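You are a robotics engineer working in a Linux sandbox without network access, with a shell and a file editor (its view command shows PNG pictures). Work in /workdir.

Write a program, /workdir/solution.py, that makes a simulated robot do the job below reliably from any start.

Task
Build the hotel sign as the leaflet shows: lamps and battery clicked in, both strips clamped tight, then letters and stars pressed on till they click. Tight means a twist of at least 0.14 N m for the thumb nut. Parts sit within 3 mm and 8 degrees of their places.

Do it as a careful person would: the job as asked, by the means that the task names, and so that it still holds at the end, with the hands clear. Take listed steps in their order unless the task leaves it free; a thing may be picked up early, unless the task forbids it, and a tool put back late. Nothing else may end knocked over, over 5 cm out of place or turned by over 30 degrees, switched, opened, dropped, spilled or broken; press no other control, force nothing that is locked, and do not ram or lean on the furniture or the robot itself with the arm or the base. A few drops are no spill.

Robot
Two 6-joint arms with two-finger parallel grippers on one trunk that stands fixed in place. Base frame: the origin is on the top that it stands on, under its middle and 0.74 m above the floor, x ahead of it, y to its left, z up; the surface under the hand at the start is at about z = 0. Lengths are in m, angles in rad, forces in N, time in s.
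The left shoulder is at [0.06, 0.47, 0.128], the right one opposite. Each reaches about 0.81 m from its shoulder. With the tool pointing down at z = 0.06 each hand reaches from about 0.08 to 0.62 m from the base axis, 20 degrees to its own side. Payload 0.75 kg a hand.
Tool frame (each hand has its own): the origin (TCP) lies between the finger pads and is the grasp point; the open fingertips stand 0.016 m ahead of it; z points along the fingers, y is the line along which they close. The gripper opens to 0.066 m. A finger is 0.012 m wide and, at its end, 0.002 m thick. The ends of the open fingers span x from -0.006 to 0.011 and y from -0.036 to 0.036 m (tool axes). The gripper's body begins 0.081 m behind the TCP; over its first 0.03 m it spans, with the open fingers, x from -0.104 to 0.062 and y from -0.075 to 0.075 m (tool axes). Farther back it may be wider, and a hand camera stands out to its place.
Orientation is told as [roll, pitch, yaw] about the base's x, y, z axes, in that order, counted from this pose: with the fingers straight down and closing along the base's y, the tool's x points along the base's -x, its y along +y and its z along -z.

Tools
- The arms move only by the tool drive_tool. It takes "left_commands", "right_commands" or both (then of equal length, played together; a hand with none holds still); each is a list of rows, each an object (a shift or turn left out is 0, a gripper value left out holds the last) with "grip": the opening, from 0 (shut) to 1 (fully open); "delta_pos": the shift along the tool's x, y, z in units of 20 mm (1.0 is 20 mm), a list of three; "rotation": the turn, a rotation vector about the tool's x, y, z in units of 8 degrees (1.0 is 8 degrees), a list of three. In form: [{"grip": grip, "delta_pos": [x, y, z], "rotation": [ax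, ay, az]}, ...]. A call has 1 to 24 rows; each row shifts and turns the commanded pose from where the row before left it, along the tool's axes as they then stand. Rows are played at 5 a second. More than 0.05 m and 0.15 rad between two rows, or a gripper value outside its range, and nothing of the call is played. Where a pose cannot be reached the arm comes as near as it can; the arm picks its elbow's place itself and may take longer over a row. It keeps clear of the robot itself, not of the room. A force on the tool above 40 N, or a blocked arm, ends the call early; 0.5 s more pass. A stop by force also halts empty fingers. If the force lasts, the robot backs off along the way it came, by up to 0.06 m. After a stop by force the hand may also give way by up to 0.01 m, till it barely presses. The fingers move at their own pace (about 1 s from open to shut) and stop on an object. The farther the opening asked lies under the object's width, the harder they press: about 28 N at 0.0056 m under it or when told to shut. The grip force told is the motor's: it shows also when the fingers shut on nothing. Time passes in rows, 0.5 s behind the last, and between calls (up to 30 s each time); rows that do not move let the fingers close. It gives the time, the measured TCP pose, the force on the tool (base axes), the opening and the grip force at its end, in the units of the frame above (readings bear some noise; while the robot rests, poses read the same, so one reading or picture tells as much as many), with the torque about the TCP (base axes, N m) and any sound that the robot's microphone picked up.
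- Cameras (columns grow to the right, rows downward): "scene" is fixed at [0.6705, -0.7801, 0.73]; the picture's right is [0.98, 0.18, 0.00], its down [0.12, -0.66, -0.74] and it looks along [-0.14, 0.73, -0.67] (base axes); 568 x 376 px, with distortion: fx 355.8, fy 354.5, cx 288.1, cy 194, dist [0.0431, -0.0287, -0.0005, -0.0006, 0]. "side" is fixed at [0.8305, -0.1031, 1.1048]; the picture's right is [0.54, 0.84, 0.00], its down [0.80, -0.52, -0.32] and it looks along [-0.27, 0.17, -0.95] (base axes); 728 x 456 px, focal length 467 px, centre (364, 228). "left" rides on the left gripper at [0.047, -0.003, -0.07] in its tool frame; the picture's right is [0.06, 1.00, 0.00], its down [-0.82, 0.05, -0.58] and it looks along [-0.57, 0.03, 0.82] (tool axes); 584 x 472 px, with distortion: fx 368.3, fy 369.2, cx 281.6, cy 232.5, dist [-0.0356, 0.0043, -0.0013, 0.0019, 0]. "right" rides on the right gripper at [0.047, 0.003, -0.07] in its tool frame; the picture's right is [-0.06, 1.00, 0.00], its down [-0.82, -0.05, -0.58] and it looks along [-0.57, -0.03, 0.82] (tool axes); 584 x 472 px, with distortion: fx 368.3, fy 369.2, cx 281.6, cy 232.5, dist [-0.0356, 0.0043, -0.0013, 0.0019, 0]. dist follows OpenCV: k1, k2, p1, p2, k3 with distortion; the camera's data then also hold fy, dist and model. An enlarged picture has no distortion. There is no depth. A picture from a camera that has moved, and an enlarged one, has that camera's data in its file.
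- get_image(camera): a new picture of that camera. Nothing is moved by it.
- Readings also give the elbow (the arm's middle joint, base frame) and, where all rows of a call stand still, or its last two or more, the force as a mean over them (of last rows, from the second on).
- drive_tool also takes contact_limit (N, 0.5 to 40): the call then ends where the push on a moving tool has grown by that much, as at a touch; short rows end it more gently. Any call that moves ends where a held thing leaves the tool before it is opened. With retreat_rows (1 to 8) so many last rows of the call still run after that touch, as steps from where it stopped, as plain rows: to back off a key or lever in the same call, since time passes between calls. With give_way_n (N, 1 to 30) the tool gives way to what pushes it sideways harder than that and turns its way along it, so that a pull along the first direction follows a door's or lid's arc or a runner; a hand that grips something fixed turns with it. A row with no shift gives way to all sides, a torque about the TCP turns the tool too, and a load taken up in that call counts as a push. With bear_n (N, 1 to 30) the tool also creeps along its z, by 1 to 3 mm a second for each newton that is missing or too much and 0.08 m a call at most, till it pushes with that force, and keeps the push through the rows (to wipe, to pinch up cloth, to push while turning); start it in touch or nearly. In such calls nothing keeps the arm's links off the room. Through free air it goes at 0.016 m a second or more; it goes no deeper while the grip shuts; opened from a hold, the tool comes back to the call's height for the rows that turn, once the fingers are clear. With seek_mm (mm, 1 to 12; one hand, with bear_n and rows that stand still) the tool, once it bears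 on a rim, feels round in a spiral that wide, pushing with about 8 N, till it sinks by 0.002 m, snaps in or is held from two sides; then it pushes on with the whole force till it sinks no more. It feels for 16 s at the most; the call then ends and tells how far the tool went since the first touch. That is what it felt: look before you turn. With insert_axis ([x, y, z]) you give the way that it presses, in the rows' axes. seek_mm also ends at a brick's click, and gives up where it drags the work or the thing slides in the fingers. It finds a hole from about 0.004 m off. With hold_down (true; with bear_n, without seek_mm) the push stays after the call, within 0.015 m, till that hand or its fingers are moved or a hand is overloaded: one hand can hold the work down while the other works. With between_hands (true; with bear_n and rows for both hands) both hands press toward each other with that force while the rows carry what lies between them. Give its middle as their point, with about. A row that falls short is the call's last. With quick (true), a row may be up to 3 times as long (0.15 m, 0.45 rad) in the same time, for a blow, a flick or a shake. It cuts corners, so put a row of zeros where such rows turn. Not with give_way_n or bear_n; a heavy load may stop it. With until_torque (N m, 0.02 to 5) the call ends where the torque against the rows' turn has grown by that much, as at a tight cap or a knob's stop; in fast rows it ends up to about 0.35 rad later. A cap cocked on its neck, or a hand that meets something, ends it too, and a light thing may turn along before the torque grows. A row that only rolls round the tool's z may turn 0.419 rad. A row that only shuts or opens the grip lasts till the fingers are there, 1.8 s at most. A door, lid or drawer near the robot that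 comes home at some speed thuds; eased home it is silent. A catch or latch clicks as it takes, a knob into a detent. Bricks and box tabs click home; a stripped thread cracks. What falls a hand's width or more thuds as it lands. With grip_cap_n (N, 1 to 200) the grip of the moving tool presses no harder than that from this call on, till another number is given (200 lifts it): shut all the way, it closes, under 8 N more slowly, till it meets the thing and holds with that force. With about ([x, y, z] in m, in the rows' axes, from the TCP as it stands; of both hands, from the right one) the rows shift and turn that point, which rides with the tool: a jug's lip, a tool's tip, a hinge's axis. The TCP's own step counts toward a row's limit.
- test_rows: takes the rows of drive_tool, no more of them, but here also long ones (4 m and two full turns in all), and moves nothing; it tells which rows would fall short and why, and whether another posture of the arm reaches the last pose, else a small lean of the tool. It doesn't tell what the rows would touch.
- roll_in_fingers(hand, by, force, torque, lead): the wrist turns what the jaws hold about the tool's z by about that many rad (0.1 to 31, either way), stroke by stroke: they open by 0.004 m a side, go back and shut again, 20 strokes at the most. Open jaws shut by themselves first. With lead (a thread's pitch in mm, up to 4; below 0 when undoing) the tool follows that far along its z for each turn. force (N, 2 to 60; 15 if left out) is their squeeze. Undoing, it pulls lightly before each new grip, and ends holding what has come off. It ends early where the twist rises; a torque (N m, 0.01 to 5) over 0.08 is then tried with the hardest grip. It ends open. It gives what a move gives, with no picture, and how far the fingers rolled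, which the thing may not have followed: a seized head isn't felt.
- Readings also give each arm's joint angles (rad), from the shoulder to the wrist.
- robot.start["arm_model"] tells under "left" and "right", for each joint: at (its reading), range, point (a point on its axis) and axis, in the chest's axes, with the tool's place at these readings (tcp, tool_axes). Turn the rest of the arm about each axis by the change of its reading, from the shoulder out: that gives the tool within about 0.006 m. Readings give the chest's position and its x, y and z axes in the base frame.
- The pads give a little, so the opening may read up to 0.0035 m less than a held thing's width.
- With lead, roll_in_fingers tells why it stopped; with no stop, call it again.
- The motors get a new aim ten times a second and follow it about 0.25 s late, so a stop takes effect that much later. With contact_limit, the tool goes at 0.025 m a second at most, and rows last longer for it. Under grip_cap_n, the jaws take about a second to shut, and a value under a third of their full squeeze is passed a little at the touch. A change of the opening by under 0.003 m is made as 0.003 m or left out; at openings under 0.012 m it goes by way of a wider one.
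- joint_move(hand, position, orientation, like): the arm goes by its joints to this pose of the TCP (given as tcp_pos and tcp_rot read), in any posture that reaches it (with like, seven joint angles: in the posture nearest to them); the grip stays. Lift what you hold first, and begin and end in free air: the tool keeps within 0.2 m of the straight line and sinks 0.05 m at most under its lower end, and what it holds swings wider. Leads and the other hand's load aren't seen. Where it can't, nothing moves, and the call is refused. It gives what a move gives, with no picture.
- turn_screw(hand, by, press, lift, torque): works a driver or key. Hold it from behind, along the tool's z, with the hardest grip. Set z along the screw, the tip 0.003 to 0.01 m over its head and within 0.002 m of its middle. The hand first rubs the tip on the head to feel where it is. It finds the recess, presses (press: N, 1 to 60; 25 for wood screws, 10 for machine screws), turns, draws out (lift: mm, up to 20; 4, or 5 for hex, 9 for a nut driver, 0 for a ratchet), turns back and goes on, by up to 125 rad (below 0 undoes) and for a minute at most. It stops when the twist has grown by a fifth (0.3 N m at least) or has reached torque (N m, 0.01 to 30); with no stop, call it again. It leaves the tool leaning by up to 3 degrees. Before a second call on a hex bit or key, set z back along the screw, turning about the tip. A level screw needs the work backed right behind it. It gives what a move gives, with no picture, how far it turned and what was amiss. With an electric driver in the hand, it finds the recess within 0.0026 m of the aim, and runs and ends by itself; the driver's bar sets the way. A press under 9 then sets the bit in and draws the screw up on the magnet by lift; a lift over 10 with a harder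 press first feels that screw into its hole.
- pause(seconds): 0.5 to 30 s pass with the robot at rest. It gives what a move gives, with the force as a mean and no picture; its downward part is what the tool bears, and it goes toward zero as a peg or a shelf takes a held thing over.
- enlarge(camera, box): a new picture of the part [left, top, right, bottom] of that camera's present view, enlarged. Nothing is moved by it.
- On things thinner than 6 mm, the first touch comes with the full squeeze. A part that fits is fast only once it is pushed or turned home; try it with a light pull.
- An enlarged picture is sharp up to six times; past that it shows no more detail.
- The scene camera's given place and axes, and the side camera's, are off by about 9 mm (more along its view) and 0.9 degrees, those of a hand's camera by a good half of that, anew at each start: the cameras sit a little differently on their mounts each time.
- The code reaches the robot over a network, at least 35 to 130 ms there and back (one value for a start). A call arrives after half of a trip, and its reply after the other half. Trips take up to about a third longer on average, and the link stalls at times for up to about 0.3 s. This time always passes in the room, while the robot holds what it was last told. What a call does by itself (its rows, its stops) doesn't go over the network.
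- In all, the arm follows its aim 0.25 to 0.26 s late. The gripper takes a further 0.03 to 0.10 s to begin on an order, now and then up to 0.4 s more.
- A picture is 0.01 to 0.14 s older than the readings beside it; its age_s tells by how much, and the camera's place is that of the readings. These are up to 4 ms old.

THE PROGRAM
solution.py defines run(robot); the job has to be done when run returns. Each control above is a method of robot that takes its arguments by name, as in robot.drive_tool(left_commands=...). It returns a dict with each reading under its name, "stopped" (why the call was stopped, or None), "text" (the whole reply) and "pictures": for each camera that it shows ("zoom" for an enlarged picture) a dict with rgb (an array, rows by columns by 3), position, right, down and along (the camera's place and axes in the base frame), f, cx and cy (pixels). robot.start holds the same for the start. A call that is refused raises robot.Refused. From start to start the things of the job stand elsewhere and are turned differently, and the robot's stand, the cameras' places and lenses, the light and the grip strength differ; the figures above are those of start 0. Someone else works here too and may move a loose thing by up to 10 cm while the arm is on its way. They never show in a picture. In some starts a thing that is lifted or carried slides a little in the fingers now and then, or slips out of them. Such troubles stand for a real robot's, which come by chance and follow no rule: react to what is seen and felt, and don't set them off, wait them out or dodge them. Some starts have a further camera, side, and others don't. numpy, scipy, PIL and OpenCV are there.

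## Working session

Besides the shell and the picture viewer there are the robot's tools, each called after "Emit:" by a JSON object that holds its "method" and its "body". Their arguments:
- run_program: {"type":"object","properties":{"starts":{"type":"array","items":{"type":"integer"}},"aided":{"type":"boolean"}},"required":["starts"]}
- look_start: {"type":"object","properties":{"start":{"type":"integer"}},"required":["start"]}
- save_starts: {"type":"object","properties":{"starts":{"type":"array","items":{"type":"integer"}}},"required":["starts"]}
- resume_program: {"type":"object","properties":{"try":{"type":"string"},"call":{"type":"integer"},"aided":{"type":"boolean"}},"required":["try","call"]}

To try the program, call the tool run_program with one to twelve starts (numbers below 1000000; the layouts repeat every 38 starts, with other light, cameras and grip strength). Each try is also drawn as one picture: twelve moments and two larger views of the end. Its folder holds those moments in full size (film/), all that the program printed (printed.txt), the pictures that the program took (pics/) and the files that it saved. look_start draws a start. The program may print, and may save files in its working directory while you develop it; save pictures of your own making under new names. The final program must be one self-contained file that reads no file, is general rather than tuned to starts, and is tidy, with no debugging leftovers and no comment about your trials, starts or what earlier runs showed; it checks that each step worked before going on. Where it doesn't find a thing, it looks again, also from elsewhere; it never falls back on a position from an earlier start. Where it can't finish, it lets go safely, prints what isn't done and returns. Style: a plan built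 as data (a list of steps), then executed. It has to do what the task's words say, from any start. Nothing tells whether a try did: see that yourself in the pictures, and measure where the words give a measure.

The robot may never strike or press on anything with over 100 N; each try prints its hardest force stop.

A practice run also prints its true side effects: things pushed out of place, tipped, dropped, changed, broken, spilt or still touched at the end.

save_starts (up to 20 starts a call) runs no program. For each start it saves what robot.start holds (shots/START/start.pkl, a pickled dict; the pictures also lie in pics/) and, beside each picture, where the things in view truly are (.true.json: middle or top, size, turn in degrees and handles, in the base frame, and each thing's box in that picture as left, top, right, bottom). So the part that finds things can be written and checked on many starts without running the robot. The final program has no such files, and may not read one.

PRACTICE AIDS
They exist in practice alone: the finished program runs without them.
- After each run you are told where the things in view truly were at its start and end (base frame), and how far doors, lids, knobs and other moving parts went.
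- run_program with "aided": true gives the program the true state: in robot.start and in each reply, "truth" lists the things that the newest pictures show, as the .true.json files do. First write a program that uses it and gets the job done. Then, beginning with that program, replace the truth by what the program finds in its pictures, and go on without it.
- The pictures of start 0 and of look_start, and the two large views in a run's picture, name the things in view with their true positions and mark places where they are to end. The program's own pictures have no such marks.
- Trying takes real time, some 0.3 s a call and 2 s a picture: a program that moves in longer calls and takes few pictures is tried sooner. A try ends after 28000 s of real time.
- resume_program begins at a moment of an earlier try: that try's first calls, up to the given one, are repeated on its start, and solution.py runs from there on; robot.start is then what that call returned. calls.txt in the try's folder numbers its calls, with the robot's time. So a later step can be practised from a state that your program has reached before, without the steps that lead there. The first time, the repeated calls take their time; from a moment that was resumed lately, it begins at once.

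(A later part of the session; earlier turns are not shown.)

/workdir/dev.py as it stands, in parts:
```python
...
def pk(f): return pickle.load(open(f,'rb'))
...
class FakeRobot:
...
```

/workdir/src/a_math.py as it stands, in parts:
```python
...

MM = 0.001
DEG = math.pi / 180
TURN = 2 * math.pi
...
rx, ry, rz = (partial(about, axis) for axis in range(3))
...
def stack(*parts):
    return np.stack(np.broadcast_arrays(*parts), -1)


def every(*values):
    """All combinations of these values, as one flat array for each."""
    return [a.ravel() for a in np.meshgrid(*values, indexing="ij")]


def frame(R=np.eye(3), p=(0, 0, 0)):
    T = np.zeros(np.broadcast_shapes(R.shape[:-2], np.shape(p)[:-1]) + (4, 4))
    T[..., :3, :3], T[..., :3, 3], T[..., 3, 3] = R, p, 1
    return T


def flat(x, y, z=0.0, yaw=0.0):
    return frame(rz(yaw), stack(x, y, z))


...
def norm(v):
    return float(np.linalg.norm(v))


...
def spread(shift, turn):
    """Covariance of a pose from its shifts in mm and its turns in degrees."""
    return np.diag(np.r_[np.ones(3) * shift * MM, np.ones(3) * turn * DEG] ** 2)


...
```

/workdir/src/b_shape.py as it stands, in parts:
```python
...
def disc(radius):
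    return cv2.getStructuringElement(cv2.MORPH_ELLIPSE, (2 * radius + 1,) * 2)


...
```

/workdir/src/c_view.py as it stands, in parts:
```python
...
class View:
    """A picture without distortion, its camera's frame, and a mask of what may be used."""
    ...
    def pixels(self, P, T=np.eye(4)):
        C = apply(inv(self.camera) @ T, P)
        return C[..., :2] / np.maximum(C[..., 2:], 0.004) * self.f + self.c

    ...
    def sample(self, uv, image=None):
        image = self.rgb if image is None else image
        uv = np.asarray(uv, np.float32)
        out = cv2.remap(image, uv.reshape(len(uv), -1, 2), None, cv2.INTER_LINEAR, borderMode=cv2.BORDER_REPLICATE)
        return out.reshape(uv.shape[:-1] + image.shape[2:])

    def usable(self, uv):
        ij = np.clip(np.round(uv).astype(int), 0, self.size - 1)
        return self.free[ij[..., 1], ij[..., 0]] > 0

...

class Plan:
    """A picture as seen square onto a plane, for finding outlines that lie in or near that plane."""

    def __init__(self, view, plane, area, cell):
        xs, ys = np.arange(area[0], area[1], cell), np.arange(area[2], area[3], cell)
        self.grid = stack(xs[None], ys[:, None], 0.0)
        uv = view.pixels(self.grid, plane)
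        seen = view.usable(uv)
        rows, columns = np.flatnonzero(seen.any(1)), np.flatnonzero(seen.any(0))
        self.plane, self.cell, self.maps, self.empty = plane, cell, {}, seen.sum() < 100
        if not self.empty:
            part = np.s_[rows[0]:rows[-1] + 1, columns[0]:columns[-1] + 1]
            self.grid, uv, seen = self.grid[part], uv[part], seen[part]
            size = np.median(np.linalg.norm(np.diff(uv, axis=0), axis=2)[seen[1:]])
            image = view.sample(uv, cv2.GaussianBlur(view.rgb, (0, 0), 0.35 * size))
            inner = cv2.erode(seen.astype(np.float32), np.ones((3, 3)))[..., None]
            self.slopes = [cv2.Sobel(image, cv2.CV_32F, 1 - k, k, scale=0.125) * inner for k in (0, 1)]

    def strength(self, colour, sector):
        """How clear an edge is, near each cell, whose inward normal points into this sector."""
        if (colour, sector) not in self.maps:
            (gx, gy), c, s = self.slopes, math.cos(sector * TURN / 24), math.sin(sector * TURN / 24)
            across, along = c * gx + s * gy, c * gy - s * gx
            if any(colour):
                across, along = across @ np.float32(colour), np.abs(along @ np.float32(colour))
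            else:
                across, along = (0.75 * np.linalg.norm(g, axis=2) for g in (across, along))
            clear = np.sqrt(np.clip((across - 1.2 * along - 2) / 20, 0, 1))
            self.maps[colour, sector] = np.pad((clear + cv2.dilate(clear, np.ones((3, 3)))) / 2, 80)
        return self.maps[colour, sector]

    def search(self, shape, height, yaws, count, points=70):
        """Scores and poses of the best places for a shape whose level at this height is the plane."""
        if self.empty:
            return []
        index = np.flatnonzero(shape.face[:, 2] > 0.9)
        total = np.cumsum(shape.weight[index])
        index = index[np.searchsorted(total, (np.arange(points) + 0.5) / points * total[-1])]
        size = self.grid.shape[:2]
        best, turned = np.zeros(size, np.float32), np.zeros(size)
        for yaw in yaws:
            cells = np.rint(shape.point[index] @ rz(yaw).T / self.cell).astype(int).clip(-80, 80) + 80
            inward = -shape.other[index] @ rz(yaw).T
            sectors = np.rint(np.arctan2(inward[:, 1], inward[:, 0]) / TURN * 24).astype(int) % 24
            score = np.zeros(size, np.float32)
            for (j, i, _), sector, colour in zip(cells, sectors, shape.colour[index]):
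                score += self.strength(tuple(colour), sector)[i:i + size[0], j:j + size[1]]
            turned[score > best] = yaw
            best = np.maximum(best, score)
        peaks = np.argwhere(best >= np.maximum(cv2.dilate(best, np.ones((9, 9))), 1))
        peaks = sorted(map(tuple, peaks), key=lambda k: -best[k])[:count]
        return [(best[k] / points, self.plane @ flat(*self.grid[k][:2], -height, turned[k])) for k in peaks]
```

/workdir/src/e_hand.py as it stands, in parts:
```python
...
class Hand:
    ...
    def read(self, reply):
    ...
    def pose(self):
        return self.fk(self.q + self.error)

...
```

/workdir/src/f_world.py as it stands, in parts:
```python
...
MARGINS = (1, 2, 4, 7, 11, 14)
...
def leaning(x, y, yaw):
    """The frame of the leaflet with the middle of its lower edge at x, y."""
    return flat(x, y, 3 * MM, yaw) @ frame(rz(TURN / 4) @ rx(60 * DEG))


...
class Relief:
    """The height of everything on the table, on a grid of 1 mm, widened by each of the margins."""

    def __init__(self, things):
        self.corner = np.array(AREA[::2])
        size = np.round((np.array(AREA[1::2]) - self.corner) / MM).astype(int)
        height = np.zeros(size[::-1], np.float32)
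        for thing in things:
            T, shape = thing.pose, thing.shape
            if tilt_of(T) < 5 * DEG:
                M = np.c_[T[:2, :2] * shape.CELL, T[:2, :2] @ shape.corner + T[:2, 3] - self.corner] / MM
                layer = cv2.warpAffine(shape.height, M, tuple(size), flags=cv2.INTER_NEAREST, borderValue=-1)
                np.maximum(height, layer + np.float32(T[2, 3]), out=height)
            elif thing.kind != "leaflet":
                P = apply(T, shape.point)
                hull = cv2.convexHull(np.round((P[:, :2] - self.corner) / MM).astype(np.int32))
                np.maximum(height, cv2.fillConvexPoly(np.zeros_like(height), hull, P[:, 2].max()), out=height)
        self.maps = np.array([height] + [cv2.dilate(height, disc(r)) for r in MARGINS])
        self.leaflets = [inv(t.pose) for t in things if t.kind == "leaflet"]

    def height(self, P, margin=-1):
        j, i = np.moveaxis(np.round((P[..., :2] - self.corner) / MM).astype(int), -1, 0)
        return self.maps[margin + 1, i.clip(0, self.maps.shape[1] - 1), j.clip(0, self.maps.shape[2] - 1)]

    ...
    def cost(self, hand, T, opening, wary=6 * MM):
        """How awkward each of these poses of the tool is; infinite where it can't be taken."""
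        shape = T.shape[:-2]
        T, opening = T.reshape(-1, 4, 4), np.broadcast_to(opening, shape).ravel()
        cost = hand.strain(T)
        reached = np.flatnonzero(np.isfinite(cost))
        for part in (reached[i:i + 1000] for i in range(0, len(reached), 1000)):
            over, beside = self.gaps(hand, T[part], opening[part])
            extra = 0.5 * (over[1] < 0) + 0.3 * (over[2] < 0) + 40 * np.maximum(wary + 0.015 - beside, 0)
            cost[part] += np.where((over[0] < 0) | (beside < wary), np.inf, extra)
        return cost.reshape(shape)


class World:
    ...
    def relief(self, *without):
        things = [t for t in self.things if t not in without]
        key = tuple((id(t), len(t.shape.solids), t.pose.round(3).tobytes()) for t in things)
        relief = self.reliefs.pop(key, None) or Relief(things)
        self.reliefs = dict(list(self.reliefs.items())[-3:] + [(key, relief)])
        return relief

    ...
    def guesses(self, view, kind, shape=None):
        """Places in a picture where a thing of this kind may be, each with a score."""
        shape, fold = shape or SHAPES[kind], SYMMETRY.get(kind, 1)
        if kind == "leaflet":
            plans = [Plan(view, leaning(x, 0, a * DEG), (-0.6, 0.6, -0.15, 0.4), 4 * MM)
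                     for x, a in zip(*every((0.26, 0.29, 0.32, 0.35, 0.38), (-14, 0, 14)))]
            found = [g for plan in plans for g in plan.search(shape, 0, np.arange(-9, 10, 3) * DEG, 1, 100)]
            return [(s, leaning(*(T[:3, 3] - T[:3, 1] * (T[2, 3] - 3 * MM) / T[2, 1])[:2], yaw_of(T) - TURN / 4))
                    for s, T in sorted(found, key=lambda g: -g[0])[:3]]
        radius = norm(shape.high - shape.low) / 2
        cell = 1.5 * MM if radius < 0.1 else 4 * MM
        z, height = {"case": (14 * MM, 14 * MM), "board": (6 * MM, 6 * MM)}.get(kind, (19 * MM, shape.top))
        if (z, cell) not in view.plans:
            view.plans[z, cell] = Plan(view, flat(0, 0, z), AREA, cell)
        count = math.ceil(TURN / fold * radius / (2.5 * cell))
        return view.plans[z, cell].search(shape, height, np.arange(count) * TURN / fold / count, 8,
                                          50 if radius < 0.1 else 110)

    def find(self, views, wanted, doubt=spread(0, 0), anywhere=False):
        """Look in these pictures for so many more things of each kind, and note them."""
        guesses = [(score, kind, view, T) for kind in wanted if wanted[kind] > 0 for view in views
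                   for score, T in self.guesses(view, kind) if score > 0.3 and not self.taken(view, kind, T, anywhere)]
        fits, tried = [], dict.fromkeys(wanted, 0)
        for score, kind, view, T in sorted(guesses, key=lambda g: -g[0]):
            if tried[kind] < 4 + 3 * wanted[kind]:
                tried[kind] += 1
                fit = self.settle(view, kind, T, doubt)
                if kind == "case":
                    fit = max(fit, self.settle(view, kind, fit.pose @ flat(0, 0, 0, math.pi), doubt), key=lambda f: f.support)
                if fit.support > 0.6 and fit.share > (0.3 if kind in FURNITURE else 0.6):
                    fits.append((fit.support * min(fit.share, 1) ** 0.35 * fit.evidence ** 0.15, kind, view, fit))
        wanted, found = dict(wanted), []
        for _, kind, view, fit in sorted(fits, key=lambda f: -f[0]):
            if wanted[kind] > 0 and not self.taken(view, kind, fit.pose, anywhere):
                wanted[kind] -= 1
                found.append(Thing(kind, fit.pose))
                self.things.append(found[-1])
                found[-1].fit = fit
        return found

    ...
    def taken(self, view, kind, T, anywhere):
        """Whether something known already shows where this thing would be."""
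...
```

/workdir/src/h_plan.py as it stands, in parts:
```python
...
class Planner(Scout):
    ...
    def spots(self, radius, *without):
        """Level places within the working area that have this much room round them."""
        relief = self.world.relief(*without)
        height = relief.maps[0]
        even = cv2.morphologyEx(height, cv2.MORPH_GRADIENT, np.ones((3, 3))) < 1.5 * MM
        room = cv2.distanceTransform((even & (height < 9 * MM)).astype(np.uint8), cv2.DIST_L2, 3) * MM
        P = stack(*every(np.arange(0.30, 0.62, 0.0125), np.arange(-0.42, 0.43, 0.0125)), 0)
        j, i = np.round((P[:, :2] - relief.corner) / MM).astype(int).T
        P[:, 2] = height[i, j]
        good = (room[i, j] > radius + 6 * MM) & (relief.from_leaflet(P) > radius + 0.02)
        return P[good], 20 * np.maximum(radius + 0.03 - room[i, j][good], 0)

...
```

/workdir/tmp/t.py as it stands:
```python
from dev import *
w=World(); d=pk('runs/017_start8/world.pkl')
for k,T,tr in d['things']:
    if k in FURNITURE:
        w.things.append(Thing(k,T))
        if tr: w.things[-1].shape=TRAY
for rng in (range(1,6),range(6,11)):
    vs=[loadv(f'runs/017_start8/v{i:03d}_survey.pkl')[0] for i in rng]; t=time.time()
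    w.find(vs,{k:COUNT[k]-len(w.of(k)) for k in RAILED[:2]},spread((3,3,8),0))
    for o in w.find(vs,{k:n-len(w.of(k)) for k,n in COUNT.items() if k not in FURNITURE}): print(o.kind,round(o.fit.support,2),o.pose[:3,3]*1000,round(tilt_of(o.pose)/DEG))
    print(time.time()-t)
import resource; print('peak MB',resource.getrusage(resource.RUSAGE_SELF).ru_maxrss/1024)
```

```bash
cd /workdir && python3 - <<'E'
f='src/c_view.py'
s=open(f).read()
a=s.index('class Plan:')
s=s[:a]+'''class Plan:
    """A picture as seen square onto a plane, for finding outlines that lie in or near that plane."""

    LEVELS, PAD = 5, 48

    def __init__(self, view, plane, area, cell):
        coarse = stack(*every(np.arange(area[0], area[1], 0.01), np.arange(area[2], area[3], 0.01)), 0.0)
        seen = coarse[view.usable(view.pixels(coarse, plane))]
        self.plane, self.cell, self.maps, self.empty = plane, cell, {}, len(seen) < 20
        if not self.empty:
            self.corner = seen.min(0) - (0.01, 0.01, 0)
            xs, ys = (np.arange(self.corner[k], seen[:, k].max() + 0.01, cell) for k in (0, 1))
            uv = view.pixels(stack(xs[None], ys[:, None], 0.0), plane)
            seen = view.usable(uv)
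            size = np.median(np.linalg.norm(np.diff(uv, axis=0), axis=2)[seen[1:]])
            image = view.sample(uv, cv2.GaussianBlur(view.rgb, (0, 0), 0.35 * size))
            inner = cv2.erode(seen.astype(np.float32), np.ones((3, 3)))[..., None]
            self.slopes = [cv2.Sobel(image, cv2.CV_32F, 1 - k, k, scale=0.125) * inner for k in (0, 1)]

    def strengths(self, colour):
        """How clear an edge is near each cell, for 24 directions of its inward normal."""
        if colour not in self.maps:
            self.maps[colour] = []
            if any(colour):
                gx, gy = (cv2.transform(g, np.float32([colour])) for g in self.slopes)
            else:
                xx, xy, yy = (0.56 * (self.slopes[i] * self.slopes[j]).sum(2) for i, j in ((0, 0), (0, 1), (1, 1)))
            for angle in np.arange(24) * TURN / 24:
                c, s = math.cos(angle), math.sin(angle)
                if any(colour):
                    across, along = c * gx + s * gy, np.abs(c * gy - s * gx)
                else:
                    square = c * c * xx + 2 * c * s * xy + s * s * yy
                    across, along = np.sqrt(np.abs(square)), np.sqrt(np.abs(xx + yy - square))
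                clear = np.sqrt(np.clip((across - 1.2 * along - 2) / 20, 0, 1))
                clear = cv2.convertScaleAbs(clear + cv2.dilate(clear, np.ones((3, 3))), alpha=self.LEVELS / 2)
                self.maps[colour].append(np.pad(clear, self.PAD))
        return self.maps[colour]

    def search(self, shape, height, yaws, count, points):
        """Scores and poses of the best places for a shape whose level at this height is the plane."""
        if self.empty:
            return []
        index = np.flatnonzero(shape.face[:, 2] > 0.9)
        total = np.cumsum(shape.weight[index])
        index = index[np.searchsorted(total, (np.arange(points) + 0.5) / points * total[-1])]
        size, whole = self.slopes[0].shape[:2], points * self.LEVELS
        self.maps = {colour: self.strengths(colour) for colour in set(map(tuple, shape.colour[index]))}
        maps = [self.maps[tuple(colour)] for colour in shape.colour[index]]
        middle = np.r_[(shape.point.min(0) + shape.point.max(0))[:2] / 2, 0]
        best, turned = np.zeros(size, np.min_scalar_type(whole)), np.zeros(size, np.float32)
        for yaw in yaws:
            cells = np.rint((shape.point[index] - middle) @ rz(yaw).T / self.cell).astype(int)
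            inward = -shape.other[index] @ rz(yaw).T
            sectors = np.rint(np.arctan2(inward[:, 1], inward[:, 0]) / TURN * 24).astype(int) % 24
            score = np.zeros_like(best)
            for (j, i, _), sector, strength in zip(cells.clip(-self.PAD, self.PAD) + self.PAD, sectors, maps):
                score += strength[sector][i:i + size[0], j:j + size[1]]
            turned[score > best] = yaw
            best = np.maximum(best, score)
        best = cv2.GaussianBlur(best.astype(np.float32), (3, 3), 0.4) / whole
        peaks = np.argwhere(best >= np.maximum(cv2.dilate(best, np.ones((9, 9))), 0.1))
        peaks = sorted(map(tuple, peaks), key=lambda k: -best[k])[:count]
        return [(best[i, j], self.plane @ flat(*(self.corner[:2] + np.array([j, i]) * self.cell), -height,
                                               float(turned[i, j])) @ frame(p=-middle)) for i, j in peaks]
'''
s=s.replace("LEVELS, PAD = 5, 48","LEVELS, PAD = 5, 60")
open(f,'w').write(s)
f='src/f_world.py'
s=open(f).read()
s=s.replace('''            plans = [Plan(view, leaning(x, 0, a * DEG), (-0.6, 0.6, -0.15, 0.4), 4 * MM)
                     for x, a in zip(*every((0.26, 0.29, 0.32, 0.35, 0.38), (-14, 0, 14)))]''','''            plans = (Plan(view, leaning(x, 0, a * DEG), (-0.6, 0.6, -0.15, 0.4), 4 * MM)
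                     for x, a in zip(*every((0.26, 0.29, 0.32, 0.35, 0.38), (-14, 0, 14))))''')
s=s.replace('''        guesses = [(score, kind, view, T) for kind in wanted if wanted[kind] > 0 for view in views
                   for score, T in self.guesses(view, kind) if score > 0.3 and not self.taken(view, kind, T, anywhere)]
''','''        guesses = []
        for view in views:
            guesses += [(score, kind, view, T) for kind in wanted if wanted[kind] > 0 for score, T in self.guesses(view, kind)
                        if score > 0.3 and not self.taken(view, kind, T, anywhere)]
            view.plans.clear()
''')
s=s.replace('''        self.maps = np.array([height] + [cv2.dilate(height, disc(r)) for r in MARGINS])
''','''        height = cv2.convertScaleAbs(height, alpha=1 / self.STEP)
        self.maps = np.array([height] + [cv2.dilate(height, disc(r)) for r in MARGINS])
''')
s=s.replace('''widened by each of the margins."""
''','''widened by each of the margins."""

    STEP = 0.25 * MM
''')
s=s.replace("return self.maps[margin + 1, i.clip(0, self.maps.shape[1] - 1), j.clip(0, self.maps.shape[2] - 1)]","return self.STEP * self.maps[margin + 1, i.clip(0, self.maps.shape[1] - 1), j.clip(0, self.maps.shape[2] - 1)]")
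s=s.replace("reached[i:i + 1000] for i in range(0, len(reached), 1000)","reached[i:i + 300] for i in range(0, len(reached), 300)")
open(f,'w').write(s)
f='src/h_plan.py'
s=open(f).read()
s=s.replace("height = relief.maps[0]\n","height = relief.maps[0] * np.float32(relief.STEP)\n")
open(f,'w').write(s)
f='src/a_math.py'
s=open(f).read()
s=s.replace("MM = 0.001","cv2.setNumThreads(1)\n\nMM = 0.001",1)
open(f,'w').write(s)
E
python3 -m cProfile -s tottime tmp/t.py | head -38 | cut -c1-150; python3 -c "
from dev import *
import resource; print('base MB',resource.getrusage(resource.RUSAGE_SELF).ru_maxrss/1024)
L=pk('tmp/leaflets.pkl'); t=time.process_time(); e=[]
for n in range(0,38,3):
    w=World(); f=w.find([View(FakeRobot(n).start['pictures']['scene'])],{'leaflet':1},spread((12,8,8),2))
    e.append(np.round(np.r_[(f[0].pose[:2,3]-L[n][:2])*1000]).astype(int).tolist() if f else None)
print(e,time.process_time()-t,resource.getrusage(resource.RUSAGE_SELF).ru_maxrss/1024)"
```

```text
battery 0.98 [ 564.51 -249.      4.95] 9
bar 0.96 [ 460.11 -276.34   15.63] 0
bar 0.89 [ 460.33 -226.62   14.69] 1
nut 0.91 [ 650.97 -280.19    6.9 ] 0
nut 0.87 [ 613.23 -288.51    7.22] 0
10.527426719665527
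lamp 0.97 [386.74 365.08   6.36] 0
lamp 0.96 [449.05 381.88   6.15] 0
O 0.93 [596.15 170.74   4.42] 14
E 0.9 [519.2  247.9    3.69] 1
L 0.95 [690.65 279.97   0.04] 8
H 0.89 [628.65 295.81   2.95] 1
lamp 0.89 [365.02 418.93   5.83] 25
lamp 0.93 [486.31 162.72   9.38] 91
T 0.86 [622.93 354.3    4.35] 0
star 0.83 [390.79 273.48   5.19] 0
star 0.82 [464.14 303.49   4.81] 0
star 0.79 [548.74 336.42   4.54] 0
4.68596076965332
peak MB 172.89453125
         6720826 function calls (6694382 primitive calls) in 16.206 seconds

   Ordered by: internal time

   ncalls  tottime  percall  cumtime  percall filename:lineno(function)
       95    2.104    0.022    3.233    0.034 c_view.py:193(search)
   276280    1.166    0.000    1.166    0.000 {method 'reduce' of 'numpy.ufunc' objects}
     6042    1.141    0.000    2.514    0.000 b_shape.py:112(seen_from)
      311    1.015    0.003    2.820    0.009 c_view.py:114(slide)
     6042    0.559    0.000    0.913    0.000 b_shape.py:107(height_at)
    39041    0.555    0.000    0.602    0.000 _methods.py:98(_clip)
      140    0.541    0.004    0.931    0.007 c_view.py:173(strengths)
     4958    0.487    0.000    1.955    0.000 c_view.py:74(response)
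   270674    0.481    0.000    0.772    0.000 c_view.py:138(<genexpr>)
    29008    0.449    0.000    0.650    0.000 _index_tricks_impl.py:344(__getitem__)
     1084    0.445    0.000    7.990    0.007 c_view.py:94(fit)
     4958    0.437    0.000    3.863    0.001 c_view.py:56(edges)
    14889    0.388    0.000    0.388    0.000 {remap}
base MB 91.51953125
[[-14, 11], [-11, -7], [-2, -26], [-10, 9], [0, -22], [-1, 0], [21, 5], [28, -15], [13, -1], [-18, -2], [-6, 17], [5, -24], [6, 17]] 10.255701398 118.109375
```

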